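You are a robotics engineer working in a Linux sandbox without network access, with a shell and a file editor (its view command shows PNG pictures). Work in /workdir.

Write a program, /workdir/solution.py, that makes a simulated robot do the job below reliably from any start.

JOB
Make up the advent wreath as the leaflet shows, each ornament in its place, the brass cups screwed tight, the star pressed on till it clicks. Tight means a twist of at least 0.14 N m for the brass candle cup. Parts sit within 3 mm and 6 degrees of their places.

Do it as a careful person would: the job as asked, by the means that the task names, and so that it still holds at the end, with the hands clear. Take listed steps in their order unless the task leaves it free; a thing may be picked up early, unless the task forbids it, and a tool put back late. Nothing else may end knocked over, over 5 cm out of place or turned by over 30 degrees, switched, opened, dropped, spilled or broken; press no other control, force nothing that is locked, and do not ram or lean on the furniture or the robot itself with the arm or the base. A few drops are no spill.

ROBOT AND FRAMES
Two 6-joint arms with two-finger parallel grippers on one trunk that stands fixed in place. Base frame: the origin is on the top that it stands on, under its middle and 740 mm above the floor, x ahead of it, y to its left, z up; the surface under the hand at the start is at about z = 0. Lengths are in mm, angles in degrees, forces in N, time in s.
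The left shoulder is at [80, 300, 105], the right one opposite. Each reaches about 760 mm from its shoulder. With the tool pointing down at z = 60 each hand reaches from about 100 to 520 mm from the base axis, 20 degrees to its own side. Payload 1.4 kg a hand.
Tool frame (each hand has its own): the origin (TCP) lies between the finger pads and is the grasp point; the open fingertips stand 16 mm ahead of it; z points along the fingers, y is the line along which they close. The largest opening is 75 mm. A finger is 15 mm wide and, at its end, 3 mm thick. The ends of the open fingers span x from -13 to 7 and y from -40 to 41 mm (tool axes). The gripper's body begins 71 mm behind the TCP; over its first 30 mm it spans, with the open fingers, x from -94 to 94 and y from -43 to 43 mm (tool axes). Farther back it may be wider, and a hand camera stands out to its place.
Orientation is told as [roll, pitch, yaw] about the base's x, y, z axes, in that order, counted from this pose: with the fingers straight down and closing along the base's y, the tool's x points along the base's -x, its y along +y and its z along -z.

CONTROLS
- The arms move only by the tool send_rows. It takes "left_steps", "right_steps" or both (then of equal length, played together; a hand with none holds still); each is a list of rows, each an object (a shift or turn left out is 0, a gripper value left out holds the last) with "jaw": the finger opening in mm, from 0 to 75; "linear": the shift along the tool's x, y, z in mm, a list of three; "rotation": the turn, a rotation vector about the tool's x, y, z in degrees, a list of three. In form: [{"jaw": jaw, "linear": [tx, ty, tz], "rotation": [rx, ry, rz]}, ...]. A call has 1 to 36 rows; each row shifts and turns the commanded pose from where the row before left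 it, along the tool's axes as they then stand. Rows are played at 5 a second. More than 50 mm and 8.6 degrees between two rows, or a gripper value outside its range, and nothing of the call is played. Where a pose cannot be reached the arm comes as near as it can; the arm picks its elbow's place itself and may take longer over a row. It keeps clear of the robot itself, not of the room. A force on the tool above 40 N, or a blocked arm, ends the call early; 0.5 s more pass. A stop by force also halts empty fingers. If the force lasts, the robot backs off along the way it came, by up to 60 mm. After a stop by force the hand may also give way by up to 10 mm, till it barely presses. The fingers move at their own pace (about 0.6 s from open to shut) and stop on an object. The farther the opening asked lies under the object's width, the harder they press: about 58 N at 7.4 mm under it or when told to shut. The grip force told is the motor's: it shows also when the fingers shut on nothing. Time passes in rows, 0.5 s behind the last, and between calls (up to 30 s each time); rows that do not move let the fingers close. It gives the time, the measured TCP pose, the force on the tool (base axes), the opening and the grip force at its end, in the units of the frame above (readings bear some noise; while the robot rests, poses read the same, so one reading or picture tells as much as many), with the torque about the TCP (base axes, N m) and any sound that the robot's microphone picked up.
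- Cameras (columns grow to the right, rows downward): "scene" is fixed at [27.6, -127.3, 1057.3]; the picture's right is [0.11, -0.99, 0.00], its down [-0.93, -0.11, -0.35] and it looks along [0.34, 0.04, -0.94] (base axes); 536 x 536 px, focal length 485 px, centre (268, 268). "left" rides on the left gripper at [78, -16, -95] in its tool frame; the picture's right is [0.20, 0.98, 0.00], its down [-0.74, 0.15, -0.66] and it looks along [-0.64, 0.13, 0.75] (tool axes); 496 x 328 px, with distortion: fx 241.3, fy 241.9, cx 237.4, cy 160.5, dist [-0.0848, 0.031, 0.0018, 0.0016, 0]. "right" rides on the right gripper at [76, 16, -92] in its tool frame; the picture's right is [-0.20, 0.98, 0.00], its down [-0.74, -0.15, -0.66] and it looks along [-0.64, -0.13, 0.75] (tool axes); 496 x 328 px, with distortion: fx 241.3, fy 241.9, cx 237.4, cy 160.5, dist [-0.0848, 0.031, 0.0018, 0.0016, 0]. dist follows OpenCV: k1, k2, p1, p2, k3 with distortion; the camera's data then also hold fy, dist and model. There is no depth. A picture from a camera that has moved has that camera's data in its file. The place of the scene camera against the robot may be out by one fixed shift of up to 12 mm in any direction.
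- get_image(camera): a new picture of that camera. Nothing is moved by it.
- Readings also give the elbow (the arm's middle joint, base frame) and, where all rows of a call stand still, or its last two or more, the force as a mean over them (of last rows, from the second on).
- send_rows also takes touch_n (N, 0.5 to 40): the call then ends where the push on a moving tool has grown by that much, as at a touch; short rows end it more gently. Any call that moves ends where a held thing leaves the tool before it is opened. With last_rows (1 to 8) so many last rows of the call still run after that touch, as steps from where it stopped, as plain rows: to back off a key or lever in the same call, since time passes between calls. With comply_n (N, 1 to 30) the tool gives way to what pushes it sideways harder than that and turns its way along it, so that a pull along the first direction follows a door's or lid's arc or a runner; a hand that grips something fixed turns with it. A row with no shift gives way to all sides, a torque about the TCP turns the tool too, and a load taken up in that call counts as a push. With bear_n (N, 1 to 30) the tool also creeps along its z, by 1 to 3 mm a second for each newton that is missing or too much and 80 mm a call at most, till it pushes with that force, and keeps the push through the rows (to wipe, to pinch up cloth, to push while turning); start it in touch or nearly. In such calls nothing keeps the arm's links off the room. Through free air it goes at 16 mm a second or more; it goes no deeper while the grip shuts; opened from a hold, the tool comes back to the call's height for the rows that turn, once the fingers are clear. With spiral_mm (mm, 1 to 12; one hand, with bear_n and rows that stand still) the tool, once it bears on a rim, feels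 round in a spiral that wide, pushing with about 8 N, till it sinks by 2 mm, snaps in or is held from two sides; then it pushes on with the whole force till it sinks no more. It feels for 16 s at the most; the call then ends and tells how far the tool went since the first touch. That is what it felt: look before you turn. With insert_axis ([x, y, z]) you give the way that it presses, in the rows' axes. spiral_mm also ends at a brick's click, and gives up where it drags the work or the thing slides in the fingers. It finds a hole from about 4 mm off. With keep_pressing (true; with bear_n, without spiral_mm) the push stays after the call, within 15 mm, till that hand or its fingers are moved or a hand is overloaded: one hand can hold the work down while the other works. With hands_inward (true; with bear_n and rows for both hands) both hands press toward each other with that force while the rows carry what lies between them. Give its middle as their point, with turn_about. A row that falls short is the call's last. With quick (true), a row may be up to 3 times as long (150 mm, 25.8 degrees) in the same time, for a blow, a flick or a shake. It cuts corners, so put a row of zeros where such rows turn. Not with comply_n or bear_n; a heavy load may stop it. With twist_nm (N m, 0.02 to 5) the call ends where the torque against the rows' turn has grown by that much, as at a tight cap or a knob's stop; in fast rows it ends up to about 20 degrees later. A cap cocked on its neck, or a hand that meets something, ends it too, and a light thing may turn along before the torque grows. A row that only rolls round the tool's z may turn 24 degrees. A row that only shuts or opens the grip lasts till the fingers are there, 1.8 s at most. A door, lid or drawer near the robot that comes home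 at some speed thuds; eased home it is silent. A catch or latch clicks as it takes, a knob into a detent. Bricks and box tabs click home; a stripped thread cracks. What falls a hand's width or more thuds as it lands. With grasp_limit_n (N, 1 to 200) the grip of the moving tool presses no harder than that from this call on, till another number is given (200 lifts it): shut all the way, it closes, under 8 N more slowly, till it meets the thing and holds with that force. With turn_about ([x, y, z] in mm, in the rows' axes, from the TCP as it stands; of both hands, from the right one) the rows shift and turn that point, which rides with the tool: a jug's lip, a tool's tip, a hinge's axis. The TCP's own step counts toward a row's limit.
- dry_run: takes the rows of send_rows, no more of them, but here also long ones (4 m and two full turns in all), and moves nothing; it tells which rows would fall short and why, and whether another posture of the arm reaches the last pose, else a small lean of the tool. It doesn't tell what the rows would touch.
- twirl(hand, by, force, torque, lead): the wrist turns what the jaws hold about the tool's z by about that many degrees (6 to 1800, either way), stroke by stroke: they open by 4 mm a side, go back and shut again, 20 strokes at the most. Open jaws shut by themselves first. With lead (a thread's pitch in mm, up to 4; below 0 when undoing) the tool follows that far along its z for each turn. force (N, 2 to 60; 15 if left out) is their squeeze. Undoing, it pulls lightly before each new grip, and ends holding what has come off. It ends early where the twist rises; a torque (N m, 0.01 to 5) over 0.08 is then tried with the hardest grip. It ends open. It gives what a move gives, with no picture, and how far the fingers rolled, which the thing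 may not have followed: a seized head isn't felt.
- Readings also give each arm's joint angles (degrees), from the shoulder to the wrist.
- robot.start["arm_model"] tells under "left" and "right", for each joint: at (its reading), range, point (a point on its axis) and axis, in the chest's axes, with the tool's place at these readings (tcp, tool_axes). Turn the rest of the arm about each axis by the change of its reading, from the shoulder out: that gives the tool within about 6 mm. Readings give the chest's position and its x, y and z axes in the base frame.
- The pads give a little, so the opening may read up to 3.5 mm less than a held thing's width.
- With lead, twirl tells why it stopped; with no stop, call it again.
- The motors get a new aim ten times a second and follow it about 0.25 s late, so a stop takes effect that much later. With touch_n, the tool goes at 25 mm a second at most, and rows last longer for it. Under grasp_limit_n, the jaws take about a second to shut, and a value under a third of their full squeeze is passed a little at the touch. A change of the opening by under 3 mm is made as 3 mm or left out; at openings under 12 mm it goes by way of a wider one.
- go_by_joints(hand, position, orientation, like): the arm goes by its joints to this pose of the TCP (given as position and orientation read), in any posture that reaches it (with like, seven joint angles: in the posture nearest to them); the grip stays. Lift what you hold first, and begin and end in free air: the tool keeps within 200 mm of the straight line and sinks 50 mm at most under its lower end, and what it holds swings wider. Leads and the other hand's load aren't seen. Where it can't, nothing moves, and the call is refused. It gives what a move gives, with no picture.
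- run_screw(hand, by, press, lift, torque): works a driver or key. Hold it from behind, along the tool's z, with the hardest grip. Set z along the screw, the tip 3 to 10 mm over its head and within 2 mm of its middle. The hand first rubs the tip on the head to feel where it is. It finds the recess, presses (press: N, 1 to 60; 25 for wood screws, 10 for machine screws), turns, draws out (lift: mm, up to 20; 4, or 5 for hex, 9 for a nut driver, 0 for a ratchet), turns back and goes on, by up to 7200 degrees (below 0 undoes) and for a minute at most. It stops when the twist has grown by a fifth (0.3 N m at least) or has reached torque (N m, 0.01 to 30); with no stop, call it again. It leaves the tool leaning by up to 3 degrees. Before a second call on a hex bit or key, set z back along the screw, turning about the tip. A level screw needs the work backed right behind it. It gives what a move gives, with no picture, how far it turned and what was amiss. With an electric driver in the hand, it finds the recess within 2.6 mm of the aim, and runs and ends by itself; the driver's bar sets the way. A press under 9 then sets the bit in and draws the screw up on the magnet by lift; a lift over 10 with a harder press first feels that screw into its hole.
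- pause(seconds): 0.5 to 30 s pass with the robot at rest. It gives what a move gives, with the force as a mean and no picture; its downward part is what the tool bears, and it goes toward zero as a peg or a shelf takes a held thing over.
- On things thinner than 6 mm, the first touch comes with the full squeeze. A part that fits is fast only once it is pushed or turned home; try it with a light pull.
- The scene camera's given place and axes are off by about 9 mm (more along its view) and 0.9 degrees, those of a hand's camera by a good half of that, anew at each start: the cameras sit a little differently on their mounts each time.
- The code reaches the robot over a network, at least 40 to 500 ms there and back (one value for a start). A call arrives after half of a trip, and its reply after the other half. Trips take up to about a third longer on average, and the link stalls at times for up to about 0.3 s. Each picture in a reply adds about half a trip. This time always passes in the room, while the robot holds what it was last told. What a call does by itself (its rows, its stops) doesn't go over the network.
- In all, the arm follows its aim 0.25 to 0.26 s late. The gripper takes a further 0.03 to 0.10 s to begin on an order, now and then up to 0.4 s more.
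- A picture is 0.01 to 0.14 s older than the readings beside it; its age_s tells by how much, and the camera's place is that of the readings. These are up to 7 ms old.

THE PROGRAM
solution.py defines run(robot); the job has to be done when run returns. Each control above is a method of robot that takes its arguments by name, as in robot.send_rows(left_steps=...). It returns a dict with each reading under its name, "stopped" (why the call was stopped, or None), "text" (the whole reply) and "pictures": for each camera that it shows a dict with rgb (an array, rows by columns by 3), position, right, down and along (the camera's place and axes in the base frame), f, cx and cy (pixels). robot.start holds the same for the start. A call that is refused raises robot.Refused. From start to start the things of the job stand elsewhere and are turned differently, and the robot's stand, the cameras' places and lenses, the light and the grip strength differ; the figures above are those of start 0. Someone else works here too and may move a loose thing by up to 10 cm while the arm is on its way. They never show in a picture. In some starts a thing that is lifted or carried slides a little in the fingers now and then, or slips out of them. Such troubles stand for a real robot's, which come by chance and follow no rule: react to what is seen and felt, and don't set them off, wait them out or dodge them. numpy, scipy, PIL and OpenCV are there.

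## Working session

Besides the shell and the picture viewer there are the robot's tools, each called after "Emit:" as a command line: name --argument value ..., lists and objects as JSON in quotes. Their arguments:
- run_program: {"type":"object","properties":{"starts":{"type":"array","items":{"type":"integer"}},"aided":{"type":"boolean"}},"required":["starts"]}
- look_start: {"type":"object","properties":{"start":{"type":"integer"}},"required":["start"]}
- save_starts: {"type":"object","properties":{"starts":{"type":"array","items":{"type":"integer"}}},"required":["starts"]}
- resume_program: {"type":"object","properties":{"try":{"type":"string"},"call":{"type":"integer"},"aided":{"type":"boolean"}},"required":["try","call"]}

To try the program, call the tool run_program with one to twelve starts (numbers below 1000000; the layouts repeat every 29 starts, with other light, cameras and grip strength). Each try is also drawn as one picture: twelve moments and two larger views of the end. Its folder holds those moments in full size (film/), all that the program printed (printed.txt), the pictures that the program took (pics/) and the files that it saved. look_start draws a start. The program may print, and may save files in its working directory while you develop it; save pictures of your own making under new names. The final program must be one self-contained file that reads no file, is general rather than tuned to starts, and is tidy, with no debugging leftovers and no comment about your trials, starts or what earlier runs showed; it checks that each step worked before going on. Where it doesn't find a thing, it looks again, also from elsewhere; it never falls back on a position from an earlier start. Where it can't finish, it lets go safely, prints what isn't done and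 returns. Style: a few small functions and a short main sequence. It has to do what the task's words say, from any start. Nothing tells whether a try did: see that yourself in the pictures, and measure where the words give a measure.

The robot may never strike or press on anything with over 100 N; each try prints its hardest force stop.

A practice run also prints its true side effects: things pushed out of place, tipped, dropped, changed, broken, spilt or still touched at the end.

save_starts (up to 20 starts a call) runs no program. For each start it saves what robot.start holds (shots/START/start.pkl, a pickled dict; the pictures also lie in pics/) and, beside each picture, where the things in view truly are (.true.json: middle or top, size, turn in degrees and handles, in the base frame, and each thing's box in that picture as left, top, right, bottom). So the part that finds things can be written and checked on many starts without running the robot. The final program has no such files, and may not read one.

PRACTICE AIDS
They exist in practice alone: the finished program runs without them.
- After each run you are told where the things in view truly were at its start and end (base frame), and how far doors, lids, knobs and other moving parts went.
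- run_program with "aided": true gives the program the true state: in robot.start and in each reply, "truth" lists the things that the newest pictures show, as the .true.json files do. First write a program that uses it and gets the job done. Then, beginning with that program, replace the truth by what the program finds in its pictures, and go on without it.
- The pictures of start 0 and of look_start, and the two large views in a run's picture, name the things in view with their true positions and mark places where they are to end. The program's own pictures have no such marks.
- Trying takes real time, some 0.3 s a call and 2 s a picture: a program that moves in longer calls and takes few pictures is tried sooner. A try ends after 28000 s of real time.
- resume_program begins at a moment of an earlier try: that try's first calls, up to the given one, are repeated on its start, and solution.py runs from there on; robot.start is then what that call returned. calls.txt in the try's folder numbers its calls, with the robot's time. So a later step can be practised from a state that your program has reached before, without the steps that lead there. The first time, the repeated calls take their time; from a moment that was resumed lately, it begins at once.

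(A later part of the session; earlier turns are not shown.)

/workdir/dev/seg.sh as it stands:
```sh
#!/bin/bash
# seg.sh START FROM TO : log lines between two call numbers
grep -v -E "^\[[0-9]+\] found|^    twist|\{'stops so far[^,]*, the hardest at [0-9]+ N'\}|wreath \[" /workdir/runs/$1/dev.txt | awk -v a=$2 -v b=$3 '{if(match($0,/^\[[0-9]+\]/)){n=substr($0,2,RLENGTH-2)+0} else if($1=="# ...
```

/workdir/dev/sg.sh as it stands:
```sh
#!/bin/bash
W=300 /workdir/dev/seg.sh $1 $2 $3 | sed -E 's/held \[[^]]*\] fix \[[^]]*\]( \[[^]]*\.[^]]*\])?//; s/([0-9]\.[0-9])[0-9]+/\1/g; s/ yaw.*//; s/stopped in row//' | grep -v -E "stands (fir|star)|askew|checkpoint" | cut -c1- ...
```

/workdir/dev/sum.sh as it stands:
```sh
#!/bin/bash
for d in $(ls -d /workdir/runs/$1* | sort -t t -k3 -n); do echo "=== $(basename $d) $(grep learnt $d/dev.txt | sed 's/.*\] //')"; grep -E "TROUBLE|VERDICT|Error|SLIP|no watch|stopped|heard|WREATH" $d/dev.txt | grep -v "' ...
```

Emit:
run_program --starts '[1,2,5,17,22,24,27,3,4,6,7,9]' --aided true

```text
start 1: the program ran to its end; ended at 2265 s after 985 calls; force stops 0; side effects: none; picture: runs/032_start1/film.png
truly, at the start (base frame, mm): wreath base middle [358.0, 44.0, 21.0], turned -90.0 degrees; red advent candle middle [405.0, 385.0, 58.0], turned -90.0 degrees; red advent candle middle [405.0, 335.0, 58.0], turned -90.0 degrees; red advent candle middle [405.0, 285.0, 58.0], turned -90.0 degrees; red advent candle middle [405.0, 235.0, 58.0], turned -90.0 degrees; pink rose pick middle [324.0, -276.0, 33.0], turned -90.0 degrees; gold bauble pick middle [339.0, -376.0, 28.0], turned 75.0 degrees; pine cone pick middle [489.0, -402.0, 31.0], turned 175.0 degrees; blue bauble pick middle [325.0, -225.0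, 36.0], turned -90.0 degrees; tall wooden fir middle [492.0, -241.0, 57.0], turned 179.0 degrees; brass candle cup middle [234.0, 318.0, 15.0], turned -141.0 degrees; brass candle cup middle [306.0, 447.0, 15.0], turned 70.0 degrees; brass candle cup middle [213.0, 391.0, 15.0], turned 104.0 degrees; brass candle cup middle [504.0, 317.0, 15.0], turned -25.0 degrees; tree star middle [421.0, -352.0, 12.0], turned -172.0 degrees; trimmings board middle [365.0, -250.0, 13.0], turned -90.0 degrees
truly, at the end (base frame, mm): wreath base middle [358.0, 44.0, 21.0], turned -90.0 degrees; red advent candle middle [419.0, -8.0, 95.0], turned -80.0 degrees; red advent candle middle [315.0, -8.0, 95.0], turned -62.0 degrees; red advent candle middle [420.0, 97.0, 95.0], turned -38.0 degrees; red advent candle middle [315.0, 97.0, 95.0], turned -124.0 degrees; pink rose pick middle [292.0, 43.0, 41.0], turned -79.0 degrees; gold bauble pick middle [367.0, -29.0, 44.0], turned -126.0 degrees; pine cone pick middle [441.0, 44.0, 47.0], turned -85.0 degrees; blue bauble pick middle [367.0, 118.0, 44.0], turned -29.0 degrees; tall wooden fir middle [367.0, 44.0, 73.0], turned -158.0 degrees; brass candle cup middle [420.0, 97.0, 49.0], turned 132.0 degrees; brass candle cup middle [419.0, -8.0, 49.0], turned -7.0 degrees; brass candle cup middle [315.0, -8.0, 49.0], turned 74.0 degrees; brass candle cup middle [315.0, 97.0, 49.0], turned -134.0 degrees; tree star middle [367.0, 44.0, 140.0], turned 89.0 degrees; trimmings board middle [365.0, -250.0, 13.0], turned -90.0 degrees
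The wreath is made up.

start 2: the program ran to its end; ended at 1990 s after 956 calls; force stops 0; side effects: none; picture: runs/032_start2/film.png
truly, at the start (base frame, mm): wreath base middle [290.0, -49.0, 21.0], turned -99.0 degrees; red advent candle middle [355.0, 285.0, 58.0], turned -90.0 degrees; red advent candle middle [355.0, 235.0, 58.0], turned -90.0 degrees; red advent candle middle [355.0, 185.0, 58.0], turned -90.0 degrees; red advent candle middle [355.0, 135.0, 58.0], turned -90.0 degrees; pink rose pick middle [274.0, -376.0, 33.0], turned -90.0 degrees; gold bauble pick middle [446.0, -243.0, 28.0], turned -141.0 degrees; pine cone pick middle [265.0, -484.0, 31.0], turned -49.0 degrees; blue bauble pick middle [275.0, -325.0, 36.0], turned -90.0 degrees; tall wooden fir middle [448.0, -335.0, 57.0], turned -177.0 degrees; brass candle cup middle [168.0, 324.0, 15.0], turned 163.0 degrees; brass candle cup middle [158.0, 187.0, 15.0], turned -152.0 degrees; brass candle cup middle [256.0, 368.0, 15.0], turned 153.0 degrees; brass candle cup middle [453.0, 243.0, 15.0], turned -115.0 degrees; tree star middle [393.0, -463.0, 11.0], turned -2.0 degrees; trimmings board middle [315.0, -350.0, 13.0], turned -90.0 degrees
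truly, at the end (base frame, mm): wreath base middle [290.0, -48.0, 21.0], turned -99.0 degrees; red advent candle middle [240.0, -94.0, 95.0], turned -87.0 degrees; red advent candle middle [359.0, -6.0, 95.0], turned -92.0 degrees; red advent candle middle [256.0, 10.0, 95.0], turned -77.0 degrees; red advent candle middle [344.0, -109.0, 95.0], turned -118.0 degrees; pink rose pick middle [228.0, -38.0, 41.0], turned 80.0 degrees; gold bauble pick middle [288.0, -123.0, 44.0], turned -35.0 degrees; pine cone pick middle [373.0, -62.0, 47.0], turned 149.0 degrees; blue bauble pick middle [311.0, 23.0, 44.0], turned 170.0 degrees; tall wooden fir middle [299.0, -50.0, 73.0], turned -129.0 degrees; brass candle cup middle [256.0, 10.0, 49.0], turned 153.0 degrees; brass candle cup middle [240.0, -94.0, 49.0], turned 137.0 degrees; brass candle cup middle [344.0, -110.0, 49.0], turned -16.0 degrees; brass candle cup middle [359.0, -6.0, 49.0], turned -143.0 degrees; tree star middle [299.0, -50.0, 140.0], turned 81.0 degrees; trimmings board middle [315.0, -350.0, 13.0], turned -90.0 degrees
The wreath is made up.

start 5: the program ran to its end; ended at 2386 s after 959 calls; force stops 0; side effects: none; picture: runs/032_start5/film.png
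truly, at the start (base frame, mm): wreath base middle [315.0, -66.0, 21.0], turned -90.0 degrees; red advent candle middle [405.0, 285.0, 58.0], turned -90.0 degrees; red advent candle middle [405.0, 235.0, 58.0], turned -90.0 degrees; red advent candle middle [405.0, 185.0, 58.0], turned -90.0 degrees; red advent candle middle [405.0, 135.0, 58.0], turned -90.0 degrees; pink rose pick middle [494.0, -369.0, 24.0], turned -110.0 degrees; gold bauble pick middle [325.0, -275.0, 36.0], turned -90.0 degrees; pine cone pick middle [325.0, -425.0, 39.0], turned -90.0 degrees; blue bauble pick middle [377.0, -362.0, 19.0], turned -149.0 degrees; tall wooden fir middle [501.0, -454.0, 57.0], turned -121.0 degrees; brass candle cup middle [314.0, 244.0, 23.0], turned 127.0 degrees; brass candle cup middle [200.0, 170.0, 15.0], turned 78.0 degrees; brass candle cup middle [325.0, 185.0, 23.0], turned -90.0 degrees; brass candle cup middle [492.0, 151.0, 15.0], turned 74.0 degrees; tree star middle [445.0, -249.0, 12.0], turned -84.0 degrees; trimmings board middle [365.0, -350.0, 13.0], turned -90.0 degrees
truly, at the end (base frame, mm): wreath base middle [315.0, -66.0, 21.0], turned -90.0 degrees; red advent candle middle [405.0, 285.0, 58.0], turned -90.0 degrees; red advent candle middle [405.0, 235.0, 58.0], turned -90.0 degrees; red advent candle middle [405.0, 185.0, 58.0], turned -90.0 degrees; red advent candle middle [405.0, 135.0, 58.0], turned -90.0 degrees; pink rose pick middle [494.0, -369.0, 24.0], turned -110.0 degrees; gold bauble pick middle [325.0, -275.0, 36.0], turned -90.0 degrees; pine cone pick middle [325.0, -425.0, 39.0], turned -90.0 degrees; blue bauble pick middle [377.0, -362.0, 19.0], turned -149.0 degrees; tall wooden fir middle [154.0, 25.0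, 17.0], turned -31.0 degrees; brass candle cup middle [273.0, -118.0, 49.0], turned 125.0 degrees; brass candle cup middle [377.0, -117.0, 49.0], turned 30.0 degrees; brass candle cup middle [377.0, -13.0, 49.0], turned 32.0 degrees; brass candle cup middle [272.0, -14.0, 49.0], turned 16.0 degrees; tree star middle [445.0, -249.0, 12.0], turned -84.0 degrees; trimmings board middle [365.0, -350.0, 13.0], turned -90.0 degrees
Stopped: the fingers closed to 42.3 mm instead of 30. Not done: fir in seat 8, star in seat 8, blue in seat 2, cone in seat 0, rose in seat 4, gold in seat 6, candle in seat 7, candle in seat 5, candle in seat 1, candle in seat 3

start 17: the program ran to its end; ended at 2143 s after 853 calls; force stops 0; side effects: none; picture: runs/032_start17/film.png
truly, at the start (base frame, mm): wreath base middle [337.0, -106.0, 21.0], turned -92.0 degrees; red advent candle middle [405.0, 235.0, 58.0], turned -90.0 degrees; red advent candle middle [405.0, 185.0, 58.0], turned -90.0 degrees; red advent candle middle [405.0, 135.0, 58.0], turned -90.0 degrees; red advent candle middle [405.0, 85.0, 58.0], turned -90.0 degrees; pink rose pick middle [324.0, -426.0, 33.0], turned -90.0 degrees; gold bauble pick middle [413.0, -488.0, 36.0], turned 47.0 degrees; pine cone pick middle [393.0, -552.0, 31.0], turned 83.0 degrees; blue bauble pick middle [325.0, -375.0, 36.0], turned -90.0 degrees; tall wooden fir middle [505.0, -386.0, 57.0], turned 155.0 degrees; brass candle cup middle [317.0, 285.0, 18.0], turned -3.0 degrees; brass candle cup middle [210.0, 238.0, 15.0], turned 143.0 degrees; brass candle cup middle [248.0, 150.0, 15.0], turned 96.0 degrees; brass candle cup middle [463.0, 150.0, 19.0], turned -118.0 degrees; tree star middle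 [529.0, -468.0, 6.0], turned 164.0 degrees; candle board middle [365.0, 160.0, 13.0], turned -90.0 degrees
truly, at the end (base frame, mm): wreath base middle [337.0, -106.0, 21.0], turned -92.0 degrees; red advent candle middle [292.0, -157.0, 95.0], turned -121.0 degrees; red advent candle middle [400.0, -55.0, 95.0], turned -68.0 degrees; red advent candle middle [296.0, -52.0, 95.0], turned -120.0 degrees; red advent candle middle [397.0, -160.0, 95.0], turned -108.0 degrees; pink rose pick middle [273.0, -102.0, 41.0], turned 100.0 degrees; gold bauble pick middle [344.0, -180.0, 44.0], turned 110.0 degrees; pine cone pick middle [420.0, -109.0, 47.0], turned 157.0 degrees; blue bauble pick middle [348.0, -33.0, 44.0], turned 127.0 degrees; tall wooden fir middle [346.0, -106.0, 73.0], turned 177.0 degrees; brass candle cup middle [293.0, -157.0, 49.0], turned -128.0 degrees; brass candle cup middle [400.0, -55.0, 49.0], turned -171.0 degrees; brass candle cup middle [397.0, -160.0, 49.0], turned 99.0 degrees; brass candle cup middle [296.0, -52.0, 49.0], turned -66.0 degrees; tree star middle [346.0, -106.0, 140.0], turned 89.0 degrees; trimmings board middle [365.0, -400.0, 13.0], turned -90.0 degrees
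The wreath is made up.

start 22: the program ran to its end; ended at 1788 s after 762 calls; force stops 0; side effects: none; picture: runs/032_start22/film.png
truly, at the start (base frame, mm): wreath base middle [294.0, 85.0, 21.0], turned -86.0 degrees; red advent candle middle [355.0, 435.0, 58.0], turned -90.0 degrees; red advent candle middle [355.0, 385.0, 58.0], turned -90.0 degrees; red advent candle middle [355.0, 335.0, 58.0], turned -90.0 degrees; red advent candle middle [355.0, 285.0, 58.0], turned -90.0 degrees; pink rose pick middle [472.0, -273.0, 24.0], turned -110.0 degrees; gold bauble pick middle [275.0, -125.0, 36.0], turned -90.0 degrees; pine cone pick middle [295.0, -351.0, 31.0], turned -56.0 degrees; blue bauble pick middle [275.0, -175.0, 36.0], turned -90.0 degrees; tall wooden fir middle [448.0, -185.0, 57.0], turned -45.0 degrees; brass candle cup middle [219.0, 386.0, 19.0], turned -91.0 degrees; brass candle cup middle [185.0, 455.0, 15.0], turned 80.0 degrees; brass candle cup middle [275.0, 335.0, 23.0], turned -90.0 degrees; brass candle cup middle [275.0, 285.0, 23.0], turned -90.0 degrees; tree star middle [355.0, -240.0, 26.0], turned -90.0 degrees; candle board middle [315.0, 360.0, 13.0], turned -90.0 degrees
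truly, at the end (base frame, mm): wreath base middle [294.0, 85.0, 21.0], turned -86.0 degrees; red advent candle middle [248.0, 135.0, 95.0], turned -162.0 degrees; red advent candle middle [353.0, 142.0, 95.0], turned 176.0 degrees; red advent candle middle [255.0, 30.0, 95.0], turned 151.0 degrees; red advent candle middle [359.0, 38.0, 95.0], turned 180.0 degrees; pink rose pick middle [230.0, 79.0, 41.0], turned -24.0 degrees; gold bauble pick middle [308.0, 12.0, 44.0], turned -86.0 degrees; pine cone pick middle [377.0, 91.0, 47.0], turned 16.0 degrees; blue bauble pick middle [298.0, 160.0, 44.0], turned -114.0 degrees; tall wooden fir middle [303.0, 86.0, 73.0], turned 5.0 degrees; brass candle cup middle [248.0, 135.0, 49.0], turned 18.0 degrees; brass candle cup middle [359.0, 37.0, 49.0], turned 35.0 degrees; brass candle cup middle [352.0, 142.0, 49.0], turned 153.0 degrees; brass candle cup middle [255.0, 30.0, 49.0], turned -68.0 degrees; tree star middle [303.0, 86.0, 140.0], turned -86.0 degrees; candle board middle [315.0, 360.0, 13.0], turned -90.0 degrees
The wreath is made up.

start 24: the program ran to its end; ended at 2738 s after 1020 calls; force stops 0; side effects: none; picture: runs/032_start24/film.png
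truly, at the start (base frame, mm): wreath base middle [354.0, 39.0, 21.0], turned -94.0 degrees; red advent candle middle [405.0, 385.0, 58.0], turned -90.0 degrees; red advent candle middle [405.0, 335.0, 58.0], turned -90.0 degrees; red advent candle middle [405.0, 285.0, 58.0], turned -90.0 degrees; red advent candle middle [405.0, 235.0, 58.0], turned -90.0 degrees; pink rose pick middle [324.0, -276.0, 33.0], turned -90.0 degrees; gold bauble pick middle [325.0, -175.0, 36.0], turned -90.0 degrees; pine cone pick middle [493.0, -157.0, 31.0], turned -53.0 degrees; blue bauble pick middle [523.0, -279.0, 28.0], turned 38.0 degrees; tall wooden fir middle [554.0, -368.0, 17.0], turned -72.0 degrees; brass candle cup middle [298.0, 430.0, 19.0], turned 25.0 degrees; brass candle cup middle [225.0, 281.0, 15.0], turned 10.0 degrees; brass candle cup middle [200.0, 345.0, 15.0], turned -140.0 degrees; brass candle cup middle [484.0, 243.0, 15.0], turned 132.0 degrees; tree star middle [507.0, -218.0, 6.0], turned -177.0 degrees; candle board middle [365.0, 310.0, 13.0], turned -90.0 degrees
truly, at the end (base frame, mm): wreath base middle [354.0, 39.0, 21.0], turned -93.0 degrees; red advent candle middle [405.0, 335.0, 58.0], turned -90.0 degrees; red advent candle middle [405.0, 285.0, 58.0], turned -90.0 degrees; red advent candle middle [405.0, 235.0, 58.0], turned -90.0 degrees; pink rose pick middle [324.0, -276.0, 33.0], turned -90.0 degrees; gold bauble pick middle [325.0, -175.0, 36.0], turned -90.0 degrees; pine cone pick middle [493.0, -157.0, 31.0], turned -53.0 degrees; blue bauble pick middle [523.0, -279.0, 28.0], turned 38.0 degrees; tall wooden fir middle [144.0, 29.0, 17.0], turned -26.0 degrees; brass candle cup middle [314.0, 94.0, 49.0], turned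 -34.0 degrees; brass candle cup middle [412.0, -17.0, 49.0], turned -93.0 degrees; brass candle cup middle [308.0, -11.0, 49.0], turned 89.0 degrees; brass candle cup middle [418.0, 88.0, 49.0], turned 66.0 degrees; tree star middle [507.0, -218.0, 6.0], turned -177.0 degrees; candle board middle [365.0, 310.0, 13.0], turned -90.0 degrees; trimmings board middle [365.0, -250.0, 13.0], turned -90.0 degrees
Stopped: the fingers closed to 25.8 mm instead of 16. Not done: fir in seat 8, star in seat 8, blue in seat 2, cone in seat 0, rose in seat 4, gold in seat 6, candle in seat 7, candle in seat 5, candle in seat 1, candle in seat 3

start 27: the program ran to its end; ended at 1325 s after 600 calls; force stops 0; side effects: wreath rose is still touched; wreath cup1 is still touched; picture: runs/032_start27/film.png
truly, at the start (base frame, mm): wreath base middle [261.0, 87.0, 21.0], turned -88.0 degrees; red advent candle middle [305.0, 435.0, 58.0], turned -90.0 degrees; red advent candle middle [305.0, 385.0, 58.0], turned -90.0 degrees; red advent candle middle [305.0, 335.0, 58.0], turned -90.0 degrees; red advent candle middle [305.0, 285.0, 58.0], turned -90.0 degrees; gold bauble pick middle [225.0, -125.0, 36.0], turned -90.0 degrees; pine cone pick middle [275.0, -353.0, 31.0], turned 118.0 degrees; blue bauble pick middle [357.0, -230.0, 28.0], turned -45.0 degrees; tall wooden fir middle [383.0, -300.0, 57.0], turned -149.0 degrees; brass candle cup middle [156.0, 507.0, 15.0], turned -43.0 degrees; brass candle cup middle [376.0, 269.0, 15.0], turned 133.0 degrees; tree star middle [412.0, -184.0, 6.0], turned -88.0 degrees; candle board middle [265.0, 360.0, 13.0], turned -90.0 degrees; trimmings board middle [265.0, -200.0, 13.0], turned -90.0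 degrees; advent wreath leaflet middle [533.0, 80.0, 133.0], turned -90.0 degrees
truly, at the end (base frame, mm): wreath base middle [261.0, 87.0, 21.0], turned -88.0 degrees; red advent candle middle [305.0, 435.0, 58.0], turned -90.0 degrees; red advent candle middle [305.0, 385.0, 58.0], turned -90.0 degrees; red advent candle middle [305.0, 335.0, 58.0], turned -90.0 degrees; red advent candle middle [305.0, 285.0, 58.0], turned -90.0 degrees; pink rose pick middle [199.0, 98.0, 51.0], turned -4.0 degrees; gold bauble pick middle [225.0, -125.0, 36.0], turned -90.0 degrees; pine cone pick middle [344.0, 90.0, 47.0], turned 174.0 degrees; blue bauble pick middle [267.0, 161.0, 44.0], turned -134.0 degrees; tall wooden fir middle [270.0, 88.0, 73.0], turned -96.0 degrees; brass candle cup middle [220.0, 33.0, 49.0], turned -166.0 degrees; brass candle cup middle [216.0, 137.0, 49.0], turned 107.0 degrees; brass candle cup middle [324.0, 37.0, 49.0], turned 122.0 degrees; brass candle cup middle [320.0, 142.0, 49.0], turned 90.0 degrees; tree star middle [270.0, 88.0, 140.0], turned -88.0 degrees; candle board middle [265.0, 360.0, 13.0], turned -90.0 degrees

start 3: the program ran to its end; ended at 2083 s after 889 calls; force stops 0; side effects: none; picture: runs/032_start3/film.png
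truly, at the start (base frame, mm): wreath base middle [360.0, -49.0, 21.0], turned -96.0 degrees; red advent candle middle [405.0, 285.0, 58.0], turned -90.0 degrees; red advent candle middle [405.0, 235.0, 58.0], turned -90.0 degrees; red advent candle middle [405.0, 185.0, 58.0], turned -90.0 degrees; red advent candle middle [405.0, 135.0, 58.0], turned -90.0 degrees; pink rose pick middle [320.0, -372.0, 33.0], turned -91.0 degrees; gold bauble pick middle [323.0, -271.0, 36.0], turned -91.0 degrees; pine cone pick middle [320.0, -421.0, 39.0], turned -91.0 degrees; blue bauble pick middle [397.0, -536.0, 28.0], turned 60.0 degrees; tall wooden fir middle [519.0, -423.0, 57.0], turned -8.0 degrees; brass candle cup middle [296.0, 303.0, 23.0], turned -157.0 degrees; brass candle cup middle [230.0, 181.0, 15.0], turned 4.0 degrees; brass candle cup middle [301.0, 223.0, 23.0], turned 86.0 degrees; brass candle cup middle [516.0, 306.0, 15.0], turned 111.0 degrees; tree star middle [491.0, -259.0, 6.0], turned 108.0 degrees; trimmings board middle [362.0, -347.0, 13.0], turned -91.0 degrees
truly, at the end (base frame, mm): wreath base middle [359.0, -49.0, 21.0], turned -96.0 degrees; red advent candle middle [311.0, -95.0, 95.0], turned -49.0 degrees; red advent candle middle [427.0, -3.0, 95.0], turned -31.0 degrees; red advent candle middle [322.0, 8.0, 95.0], turned -109.0 degrees; red advent candle middle [415.0, -107.0, 95.0], turned -101.0 degrees; pink rose pick middle [297.0, -40.0, 41.0], turned 94.0 degrees; gold bauble pick middle [360.0, -123.0, 44.0], turned 122.0 degrees; pine cone pick middle [442.0, -58.0, 47.0], turned 75.0 degrees; blue bauble pick middle [377.0, 24.0, 44.0], turned 41.0 degrees; tall wooden fir middle [369.0, -49.0, 73.0], turned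 37.0 degrees; brass candle cup middle [427.0, -3.0, 49.0], turned 124.0 degrees; brass candle cup middle [415.0, -107.0, 49.0], turned -49.0 degrees; brass candle cup middle [311.0, -96.0, 49.0], turned 17.0 degrees; brass candle cup middle [323.0, 8.0, 49.0], turned 99.0 degrees; tree star middle [369.0, -49.0, 140.0], turned 84.0 degrees; trimmings board middle [362.0, -347.0, 13.0], turned -91.0 degrees
The wreath is made up.

start 4: the program ran to its end; ended at 2250 s after 999 calls; force stops 0; side effects: none; picture: runs/032_start4/film.png
truly, at the start (base frame, mm): wreath base middle [272.0, 4.0, 21.0], turned -87.0 degrees; red advent candle middle [355.0, 335.0, 58.0], turned -90.0 degrees; red advent candle middle [355.0, 285.0, 58.0], turned -90.0 degrees; red advent candle middle [355.0, 235.0, 58.0], turned -90.0 degrees; red advent candle middle [355.0, 185.0, 58.0], turned -90.0 degrees; pink rose pick middle [272.0, -326.0, 33.0], turned -90.0 degrees; pine cone pick middle [436.0, -184.0, 31.0], turned 87.0 degrees; blue bauble pick middle [375.0, -396.0, 36.0], turned 8.0 degrees; tall wooden fir middle [353.0, -260.0, 65.0], turned -90.0 degrees; brass candle cup middle [248.0, 357.0, 23.0], turned 123.0 degrees; brass candle cup middle [163.0, 298.0, 15.0], turned -78.0 degrees; brass candle cup middle [275.0, 292.0, 23.0], turned 110.0 degrees; brass candle cup middle [457.0, 291.0, 15.0], turned -85.0 degrees; tree star middle [444.0, -351.0, 6.0], turned -26.0 degrees; candle board middle [315.0, 260.0, 13.0], turned -90.0 degrees; trimmings board middle [313.0, -300.0, 13.0], turned -90.0 degrees
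truly, at the end (base frame, mm): wreath base middle [272.0, 5.0, 21.0], turned -87.0 degrees; red advent candle middle [337.0, -44.0, 95.0], turned -40.0 degrees; red advent candle middle [232.0, -50.0, 95.0], turned -27.0 degrees; red advent candle middle [331.0, 60.0, 95.0], turned 3.0 degrees; red advent candle middle [227.0, 55.0, 95.0], turned -104.0 degrees; pink rose pick middle [209.0, 2.0, 41.0], turned 86.0 degrees; gold bauble pick middle [285.0, -69.0, 44.0], turned -44.0 degrees; pine cone pick middle [355.0, 9.0, 47.0], turned -174.0 degrees; blue bauble pick middle [277.0, 79.0, 44.0], turned 116.0 degrees; tall wooden fir middle [281.0, 5.0, 73.0], turned -45.0 degrees; brass candle cup middle [336.0, -45.0, 49.0], turned 30.0 degrees; brass candle cup middle [331.0, 60.0, 49.0], turned -57.0 degrees; brass candle cup middle [232.0, -50.0, 49.0], turned 142.0 degrees; brass candle cup middle [226.0, 55.0, 49.0], turned -123.0 degrees; tree star middle [281.0, 5.0, 140.0], turned 93.0 degrees; trimmings board middle [313.0, -300.0, 13.0], turned -90.0 degrees
The wreath is made up.

start 6: the program ran to its end; ended at 1863 s after 757 calls; force stops 0; side effects: none; picture: runs/032_start6/film.png
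truly, at the start (base frame, mm): wreath base middle [281.0, -87.0, 21.0], turned -87.0 degrees; red advent candle middle [355.0, 235.0, 58.0], turned -90.0 degrees; red advent candle middle [355.0, 185.0, 58.0], turned -90.0 degrees; red advent candle middle [355.0, 135.0, 58.0], turned -90.0 degrees; red advent candle middle [355.0, 85.0, 58.0], turned -90.0 degrees; pink rose pick middle [267.0, -435.0, 33.0], turned -86.0 degrees; gold bauble pick middle [447.0, -283.0, 28.0], turned 136.0 degrees; pine cone pick middle [353.0, -501.0, 39.0], turned -42.0 degrees; blue bauble pick middle [443.0, -498.0, 28.0], turned -44.0 degrees; tall wooden fir middle [438.0, -358.0, 57.0], turned 110.0 degrees; brass candle cup middle [157.0, 147.0, 15.0], turned 62.0 degrees; brass candle cup middle [275.0, 185.0, 23.0], turned -90.0 degrees; brass candle cup middle [271.0, 267.0, 23.0], turned 7.0 degrees; brass candle cup middle [446.0, 105.0, 15.0], turned -74.0 degrees; tree star middle [349.0, -442.0, 26.0], turned -86.0 degrees; trimmings board middle [306.0, -406.0, 13.0], turned -86.0 degrees
truly, at the end (base frame, mm): wreath base middle [281.0, -87.0, 21.0], turned -87.0 degrees; red advent candle middle [240.0, -141.0, 95.0], turned -96.0 degrees; red advent candle middle [340.0, -31.0, 95.0], turned -76.0 degrees; red advent candle middle [235.0, -36.0, 95.0], turned -129.0 degrees; red advent candle middle [345.0, -136.0, 95.0], turned -144.0 degrees; pink rose pick middle [217.0, -88.0, 41.0], turned 98.0 degrees; gold bauble pick middle [293.0, -160.0, 44.0], turned -114.0 degrees; pine cone pick middle [364.0, -83.0, 47.0], turned 76.0 degrees; blue bauble pick middle [287.0, -13.0, 44.0], turned 42.0 degrees; tall wooden fir middle [290.0, -87.0, 73.0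], turned 127.0 degrees; brass candle cup middle [345.0, -136.0, 49.0], turned 23.0 degrees; brass candle cup middle [240.0, -141.0, 49.0], turned -78.0 degrees; brass candle cup middle [340.0, -32.0, 49.0], turned -85.0 degrees; brass candle cup middle [236.0, -37.0, 49.0], turned -29.0 degrees; tree star middle [290.0, -87.0, 140.0], turned -87.0 degrees; trimmings board middle [306.0, -406.0, 13.0], turned -86.0 degrees
The wreath is made up.

start 7: the program ran to its end; ended at 1782 s after 757 calls; force stops 0; side effects: none; picture: runs/032_start7/film.png
truly, at the start (base frame, mm): wreath base middle [356.0, 55.0, 21.0], turned -88.0 degrees; red advent candle middle [405.0, 385.0, 58.0], turned -90.0 degrees; red advent candle middle [405.0, 335.0, 58.0], turned -90.0 degrees; red advent candle middle [405.0, 285.0, 58.0], turned -90.0 degrees; red advent candle middle [405.0, 235.0, 58.0], turned -90.0 degrees; pink rose pick middle [505.0, -248.0, 24.0], turned -134.0 degrees; gold bauble pick middle [317.0, -182.0, 36.0], turned -93.0 degrees; pine cone pick middle [389.0, -359.0, 39.0], turned -52.0 degrees; blue bauble pick middle [493.0, -167.0, 28.0], turned 143.0 degrees; tall wooden fir middle [395.0, -221.0, 65.0], turned -93.0 degrees; brass candle cup middle [210.0, 287.0, 15.0], turned 16.0 degrees; brass candle cup middle [367.0, 456.0, 15.0], turned 9.0 degrees; brass candle cup middle [212.0, 455.0, 15.0], turned -77.0 degrees; brass candle cup middle [492.0, 241.0, 15.0], turned 73.0 degrees; tree star middle [447.0, -326.0, 10.0], turned 104.0 degrees; candle board middle [365.0, 310.0, 13.0], turned -90.0 degrees
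truly, at the end (base frame, mm): wreath base middle [355.0, 55.0, 21.0], turned -88.0 degrees; red advent candle middle [418.0, 5.0, 95.0], turned -60.0 degrees; red advent candle middle [311.0, 107.0, 95.0], turned -130.0 degrees; red advent candle middle [415.0, 110.0, 95.0], turned 178.0 degrees; red advent candle middle [314.0, 2.0, 95.0], turned -50.0 degrees; pink rose pick middle [290.0, 52.0, 41.0], turned -57.0 degrees; gold bauble pick middle [366.0, -18.0, 44.0], turned -74.0 degrees; pine cone pick middle [438.0, 58.0, 47.0], turned 93.0 degrees; blue bauble pick middle [363.0, 130.0, 44.0], turned 82.0 degrees; tall wooden fir middle [365.0, 55.0, 73.0], turned -67.0 degrees; brass candle cup middle [415.0, 110.0, 49.0], turned -64.0 degrees; brass candle cup middle [418.0, 5.0, 49.0], turned -56.0 degrees; brass candle cup middle [314.0, 2.0, 49.0], turned -177.0 degrees; brass candle cup middle [311.0, 106.0, 49.0], turned -38.0 degrees; tree star middle [365.0, 55.0, 140.0], turned 92.0 degrees; trimmings board middle [353.0, -259.0, 13.0], turned -93.0 degrees
The wreath is made up.

start 9: the program ran to its end; ended at 1873 s after 947 calls; force stops 0; side effects: none; picture: runs/032_start9/film.png
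truly, at the start (base frame, mm): wreath base middle [358.0, 33.0, 21.0], turned -86.0 degrees; red advent candle middle [405.0, 385.0, 58.0], turned -90.0 degrees; red advent candle middle [405.0, 335.0, 58.0], turned -90.0 degrees; red advent candle middle [405.0, 285.0, 58.0], turned -90.0 degrees; red advent candle middle [405.0, 235.0, 58.0], turned -90.0 degrees; pink rose pick middle [324.0, -276.0, 33.0], turned -90.0 degrees; pine cone pick middle [491.0, -184.0, 31.0], turned -113.0 degrees; blue bauble pick middle [325.0, -225.0, 36.0], turned -90.0 degrees; tall wooden fir middle [460.0, -370.0, 57.0], turned 39.0 degrees; brass candle cup middle [224.0, 336.0, 15.0], turned 62.0 degrees; brass candle cup middle [291.0, 341.0, 23.0], turned -177.0 degrees; brass candle cup middle [237.0, 415.0, 15.0], turned -84.0 degrees; brass candle cup middle [449.0, 403.0, 23.0], turned -91.0 degrees; tree star middle [490.0, -286.0, 6.0], turned -138.0 degrees; trimmings board middle [365.0, -250.0, 13.0], turned -90.0 degrees; candle board middle [365.0, 310.0, 13.0], turned -90.0 degrees
truly, at the end (base frame, mm): wreath base middle [358.0, 33.0, 21.0], turned -86.0 degrees; red advent candle middle [311.0, 82.0, 95.0], turned -153.0 degrees; red advent candle middle [415.0, 90.0, 95.0], turned 173.0 degrees; red advent candle middle [318.0, -22.0, 95.0], turned 152.0 degrees; red advent candle middle [423.0, -14.0, 95.0], turned 171.0 degrees; pink rose pick middle [292.0, 27.0, 41.0], turned -74.0 degrees; gold bauble pick middle [372.0, -40.0, 44.0], turned -78.0 degrees; pine cone pick middle [440.0, 39.0, 47.0], turned 26.0 degrees; blue bauble pick middle [361.0, 107.0, 44.0], turned -161.0 degrees; tall wooden fir middle [367.0, 34.0, 73.0], turned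 29.0 degrees; brass candle cup middle [415.0, 90.0, 49.0], turned -51.0 degrees; brass candle cup middle [423.0, -14.0, 49.0], turned 77.0 degrees; brass candle cup middle [319.0, -22.0, 49.0], turned -119.0 degrees; brass candle cup middle [311.0, 82.0, 49.0], turned 115.0 degrees; tree star middle [367.0, 34.0, 140.0], turned -86.0 degrees; candle board middle [365.0, 310.0, 13.0], turned -90.0 degrees
The wreath is made up.
```

```bash
cd /workdir; W=130 dev/sum.sh 032; tail -25 runs/032_start27/dev.txt | cut -c1-170
```

```text
=== 032_start1 0.57 20
[124]  [('cup', 7)] the fingers closed to 36.5 mm instead of 26
[180]  [('cup', 7)] the fingers closed to 36.5 mm instead of 26
VERDICT OK clock 2265.3 cpu 141
=== 032_start2 0.52 20
[76]  [('cup', 7)] the cup is not where it was
[219]   no watch no clear way for the right arm
[814]   no watch no clear way for the right arm
[833]  [('candle', 1)] no clear way for the right arm
VERDICT OK clock 1990.4 cpu 152
=== 032_start3 0.6 20
[537]  [('star', 8)] the fingers closed to 13.2 mm instead of 7
[640]   SLIP (-8, 0) 0.69 0.77
[654]   SLIP (-8, 0) 0.75 0.81
VERDICT ['rose4 off 4 z 17.0 tilt 0 yaw 10.0'] clock 2082.7 cpu 115
=== 032_start4 0.66 20
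[200]  [('cup', 5)] no clear way for the right arm
[520]  [('star', 8)] the star is not where it was
[583]  [('star', 8)] the fingers closed to 0.7 mm instead of 33
[637]  [('star', 8)] the star is not where it was
VERDICT OK clock 2249.6 cpu 153
=== 032_start5 0.53 20
[228]  [('cup', 5)] no clear way for the right arm
   # 510 right w 0.0 {'stopped': 'stopped in row 4 (right hand): the held thing left the tool; the commanded pose is now the measu
[510]  [('fir', 8)] the right arm did not arrive: stopped in row 4 (right hand): the held thing left the tool; the commanded pose 
[602]  [('fir', 8)] the fingers closed to 21.5 mm instead of 16
[662]  [('fir', 8)] the fingers closed to 39.7 mm instead of 30
[722]  [('fir', 8)] the fingers closed to 42.6 mm instead of 30
[800]  [('fir', 8)] the fingers closed to 40.3 mm instead of 30
[876]  [('fir', 8)] the fingers closed to 37.1 mm instead of 30
[951]  [('fir', 8)] the fingers closed to 42.3 mm instead of 30
VERDICT ['candle1 off 151 z 8.0 tilt 0 yaw 0.0', 'candle3 off 200 z 8.0 tilt 0 yaw 0.0', 'candle5 off 286 z 8.0 tilt 0 yaw 0.0', '
=== 032_start6 0.52 20
VERDICT ['rose4 off 3 z 17.0 tilt 0 yaw 5.0'] clock 1863.2 cpu 96
=== 032_start7 0.61 20
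VERDICT OK clock 1781.6 cpu 91
=== 032_start9 0.68 20
[566]  [('fir', 8)] the fir has turned in the fingers
VERDICT OK clock 1873.3 cpu 114
=== 032_start17 0.51 20
[76]  [('cup', 7)] the cup is not where it was
[759]   no watch no clear way for the right arm
VERDICT OK clock 2143.3 cpu 126
=== 032_start22 0.59 20
[587]   no watch no clear way for the left arm
VERDICT OK clock 1788.2 cpu 94
=== 032_start24 0.64 20
   # 275 left w 0.0 {'stopped': 'stopped in row 4 (left hand): the held thing left the tool; the commanded pose is now the measure
[275]  [('cup', 1)] the left arm did not arrive: stopped in row 4 (left hand): the held thing left the tool; the commanded pose is
[586]  [('fir', 8)] the fir cannot be brought to its seat
[676]  [('fir', 8)] the fingers closed to 41.8 mm instead of 30
[736]  [('fir', 8)] the fingers closed to 38.0 mm instead of 30
[827]  [('fir', 8)] the fingers closed to 38.6 mm instead of 30
[884]  [('fir', 8)] the fingers closed to 25.5 mm instead of 16
[940]  [('fir', 8)] no hand can get at the fir
[1012]  [('fir', 8)] the fingers closed to 25.8 mm instead of 16
VERDICT ['candle1 off 147 z 8.0 tilt 0 yaw 3.0', 'candle3 off 169 z 8.0 tilt 0 yaw 3.0', 'candle5 off 265 z 8.0 tilt 0 yaw 3.0', '
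=== 032_start27 0.6 20
ValueError: need at least one array to concatenate
VERDICT ['candle1 off 144 z 8.0 tilt 0 yaw -2.0', 'candle3 off 172 z 8.0 tilt 0 yaw -2.0', 'candle5 off 266 z 8.0 tilt 0 yaw -2.0'
    put_in(site, kind, seat)
    ~~~~~~^^^^^^^^^^^^^^^^^^
  File "/workdir/src/i_job.py", line 211, in put_in
    return insert(site, arm, seat)
  File "/workdir/src/i_job.py", line 184, in insert
    left = observe(site, arm, watched, goal)[1][2]
           ~~~~~~~^^^^^^^^^^^^^^^^^^^^^^^^^^
  File "/workdir/src/i_job.py", line 130, in observe
    seen, slipped = load_in_view(site, arm, views[0])
                    ~~~~~~~~~~~~^^^^^^^^^^^^^^^^^^^^^
  File "/workdir/src/h_grasp.py", line 82, in load_in_view
    slip = max(slips, key=lambda slip: purity(compose(tool, slips[slip])) - abs(slip[1]) / 200)
  File "/workdir/src/h_grasp.py", line 82, in <lambda>
    slip = max(slips, key=lambda slip: purity(compose(tool, slips[slip])) - abs(slip[1]) / 200)
                                       ~~~~~~^^^^^^^^^^^^^^^^^^^^^^^^^^^^
  File "/workdir/src/h_grasp.py", line 78, in purity
    return likeness(views, part.at(pose), 0.12)
  File "/workdir/src/d_shapes.py", line 280, in likeness
    corners = np.vstack([piece[3] for piece in pieces])
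    return _nx.concatenate(arrs, 0, dtype=dtype, casting=casting)
           ~~~~~~~~~~~~~~~^^^^^^^^^^^^^^^^^^^^^^^^^^^^^^^^^^^^^^^
ValueError: need at least one array to concatenate

VERDICT ['candle1 off 144 z 8.0 tilt 0 yaw -2.0', 'candle3 off 172 z 8.0 tilt 0 yaw -2.0', 'candle5 off 266 z 8.0 tilt 0 yaw -2.0', 'candle7 off 249 z 8.0 tilt 0 yaw -2.0
```

```bash
cd /workdir; C=140 dev/sg.sh 032_start24 498 1020
```

```text
[514] stroke 1455 [ 0.6 -0.4 -1.6] 0.4 [-1.8, 0.8, -1.0] True | err [-0. -0. 4.] tilt 0 foot 34.0
[518] stands cup 3 [-0.3 -0.3 -2.2] tilt 0.4 fix 1.4 like 0.9 | err [-0. -0. 2.] tilt 0 foot 34.0
[519] take fir right [ 502.8 -378.9 31.0] 103 grip 2 spare 15 lean 120
[521] seen [-0.0 -0.5 2.1] 104 0.9 1.0 | err [1. 0. 3.] tilt 103 foot -25.0
[523] at [ 0.9 3.4 -0.3] [6.6, 0.8, 1.5]
[526] held [ 2.8 1.9 -2.8] 2.4 True 0.9 31.0 | err [1. 1. 2.] tilt 102 foot 19.0
[527] put down fir [119.7 -32.7 30.1] 103
[528] held [ 5.4 -2.2 -0.0] 2.6 True 0.9 28.7 | err [-1. 0. 1.] tilt 101 foot 21.0
[533] take fir left [119.7 -32.7 30.1] 103 grip 1 spare 9 lean -60
[535] seen [-7.1 -8.3 -1.3 ] 105 0.8 0.8 | err [-3. -4. -1.] tilt 102 foot -27.0
[536] take fir right [112.2 -40.3 30.5] 105 grip 2 spare 13 lean 102
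[538] seen [ 2.5 3.0 -0.0] 103 0.9 1.0 | err [-0. -1. -1.] tilt 102 foot -27.0
[540] at [-4.4 -2.3 1.2] [1.0, 0.0, 3.0]
[543] held [-3.7 0.1 -3.0] 0.4 True 0.9 33.6 | err [-2. -1. 1.] tilt 103 foot 17.0
[544] put down fir [ 204.1 -119.3 30.1] 103
[545] held [ 0.0 -0.9 1.4] 2.5 True 0.9 33.6 | err [-2. -0. 1.] tilt 102 foot 18.0
[550] take fir left [ 204.1 -119.3 30.1] 103 grip 1 spare 9 lean -60
[552] seen [-6.0 -7.2 -1.5] 106 0.8 0.8 | err [-1. -6. -1.] tilt 102 foot -27.0
[553] take fir right [ 193.6 -125.8 30.7] 106 grip 2 spare 13 lean 102
[555] seen [-0.6 5.7 -0.2] 103 0.9 1.0 | err [-1. -0. -1.] tilt 102 foot -27.0
[557] at [-2.0 -0.5 2.4] [-0.2, 0.8, 3.5]
[560] held [-0.5 0.3 -2.2] 0.6 True 0.9 32.2 | err [-1. 0. -0.] tilt 103 foot 18.0
[561] put down fir [119.7 -12.7 30.1] 103
[562] held [ 0.4 0.4 -0.3] 0.3 True 0.9 32.2 | err [-2. -0. 1.] tilt 102 foot 22.0
[567] take fir left [119.7 -12.7 30.1] 103 grip 1 spare 9 lean -60
[569] seen [-7.0 -3.8 -1.6] 105 0.8 0.8 | err [-5. -6. -2.] tilt 102 foot -27.0
[570] take fir right [111.1 -15.1 30.4] 105 grip 2 spare 13 lean 102
[572] seen [3.5 4.9 0.0] 103 0.9 1.0 | err [-1. -1. -1.] tilt 102 foot -27.0
[574] at [-2.3 -0.6 1.4] [-0.1, 1.7, 1.8]
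[577] held [-2.3 -0.0 -1.9 ] 0.3 True 0.9 32.8 | err [-2. -1. 0.] tilt 103 foot 17.0
[578] put down fir [ 204.1 -119.3 30.1] 103
[579] held [ 0.5 -0.5 0.3] 2.3 True 0.9 32.8 | err [-2. -0. 2.] tilt 102 foot 22.0
[584] take fir left [ 204.1 -119.3 30.1] 103 grip 1 spare 9 lean -60
[586] seen [ 1.5 -6.0 -1.7] 105 0.8 0.8 | err [ 0. -5. -2.] tilt 102 foot -27.0
[586] tight now
[586] TROUBLE [('fir', 8)] the fir cannot be brought to its seat
[668] take fir left [ 204.4 -120.0 29.4] 103 grip 1 spare 5 lean -60
[670] seen [ 0.6 -6.5 -1.0] 105 0.8 0.8 | err [-0. -6. -2.] tilt 102 foot -27.0
[670] tight now
[671] take fir left [ 204.8 -126.0 30.5] 105 grip 2 spare 11 lean -108
[673] seen [-0.1 6.2 0.0] 104 0.9 1.0 | err [-0. 0. -1.] tilt 102 foot -27.0
[675] at [ 1.1 -2.1 2.4] [-0.3, 1.4, 3.4]
[676] TROUBLE [('fir', 8)] the fingers closed to 41.8 mm instead of 30
[728] take fir left [ 206.3 -121.3 29.7] 103 grip 1 spare 6 lean -60
[730] seen [ 0.8 -4.3 -1.8 ] 105 0.8 0.8 | err [ 1. -5. -2.] tilt 102 foot -27.0
[730] tight now
[731] take fir left [ 207.4 -125.0 30.1] 105 grip 2 spare 10 lean -84
[733] seen [-0.8 2.8 -0.3] 103 0.9 1.0 | err [-0. -2. -2.] tilt 102 foot -27.0
[735] at [ 1.3 -2.6 2.3] [0.2, -1.0, 2.7]
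[736] TROUBLE [('fir', 8)] the fingers closed to 38.0 mm instead of 30
[819] take fir left [ 217.9 -119.1 29.6] 103 grip 1 spare 5 lean -60
[821] seen [ 2.1 -6.2 -1.6] 106 0.8 0.9 | err [ 1. -5. -2.] tilt 102 foot -27.0
[821] tight now
[822] take fir left [ 219.6 -124.7 30.6 ] 106 grip 2 spare 8 lean -66
[824] seen [-0.6 0.0 -0.3] 105 0.9 1.0 | err [ 0. -5. -2.] tilt 102 foot -27.0
[826] at [ 3.4 -3.0 1.7 ] [-0.9, 3.2, 3.5]
[827] TROUBLE [('fir', 8)] the fingers closed to 38.6 mm instead of 30
[879] take fir left [ 218.6 -121.7 28.7] 102 grip 1 spare 7 lean -102
[881] seen [-0.0 -0.3 -1.3 ] 103 0.9 1.0 | err [-0. -2. -2.] tilt 102 foot -27.0
[883] at [ 1.2 -4.0 2.2] [-0.2, 3.3, 2.1]
[884] TROUBLE [('fir', 8)] the fingers closed to 25.5 mm instead of 16
[937] take fir right [193.3 -50.6 22.3] 100 grip 1 spare 8 lean 108
[939] seen [-5.2 4.6 -3.1] 126 0.8 0.8 | err [ 4. -24. -11.] tilt 102 foot -27.0
[940] TROUBLE [('fir', 8)] no hand can get at the fir
[990] take fir right [ 218.4 -121.6 29.8] 103 grip 1 spare 13 lean 102
[992] seen [-0.1 0.4 -1.9 ] 103 0.9 1.0 | err [-1. 0. -2.] tilt 102 foot -27.0
[994] at [-3.3 -1.2 2.4] [-0.6, 1.7, 4.0]
[997] held [-0.9 -6.2 0.1] 3.7 True 0.9 18.6 | err [-1. 1. -2.] tilt 102 foot 10.0
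[998] put down fir [119.7 -12.7 30.1] 103
[999] held [-0.1 -0.0 1.5] 0.5 True 0.9 18.6 | err [-1. -0. -2.] tilt 102 foot 15.0
[1004] take fir left [119.7 -12.7 30.1] 103 grip 1 spare 9 lean -60
[1006] seen [-7.9 -5.7 -0.9] 104 0.8 0.8 | err [-3. -4. -1.] tilt 102 foot -27.0
[1007] take fir left [111.1 -17.8 30.1] 104 grip 1 spare 10 lean -102
[1009] seen [ 0.4 1.6 -1.5] 103 0.9 1.0 | err [-2. -2. -2.] tilt 102 foot -27.0
[1011] at [-0.2 -4.1 1.4] [0.4, 0.2, 4.2]
[1012] TROUBLE [('fir', 8)] the fingers closed to 25.8 mm instead of 16
VERDICT ['candle1 off 147 z 8.0 tilt 0
```

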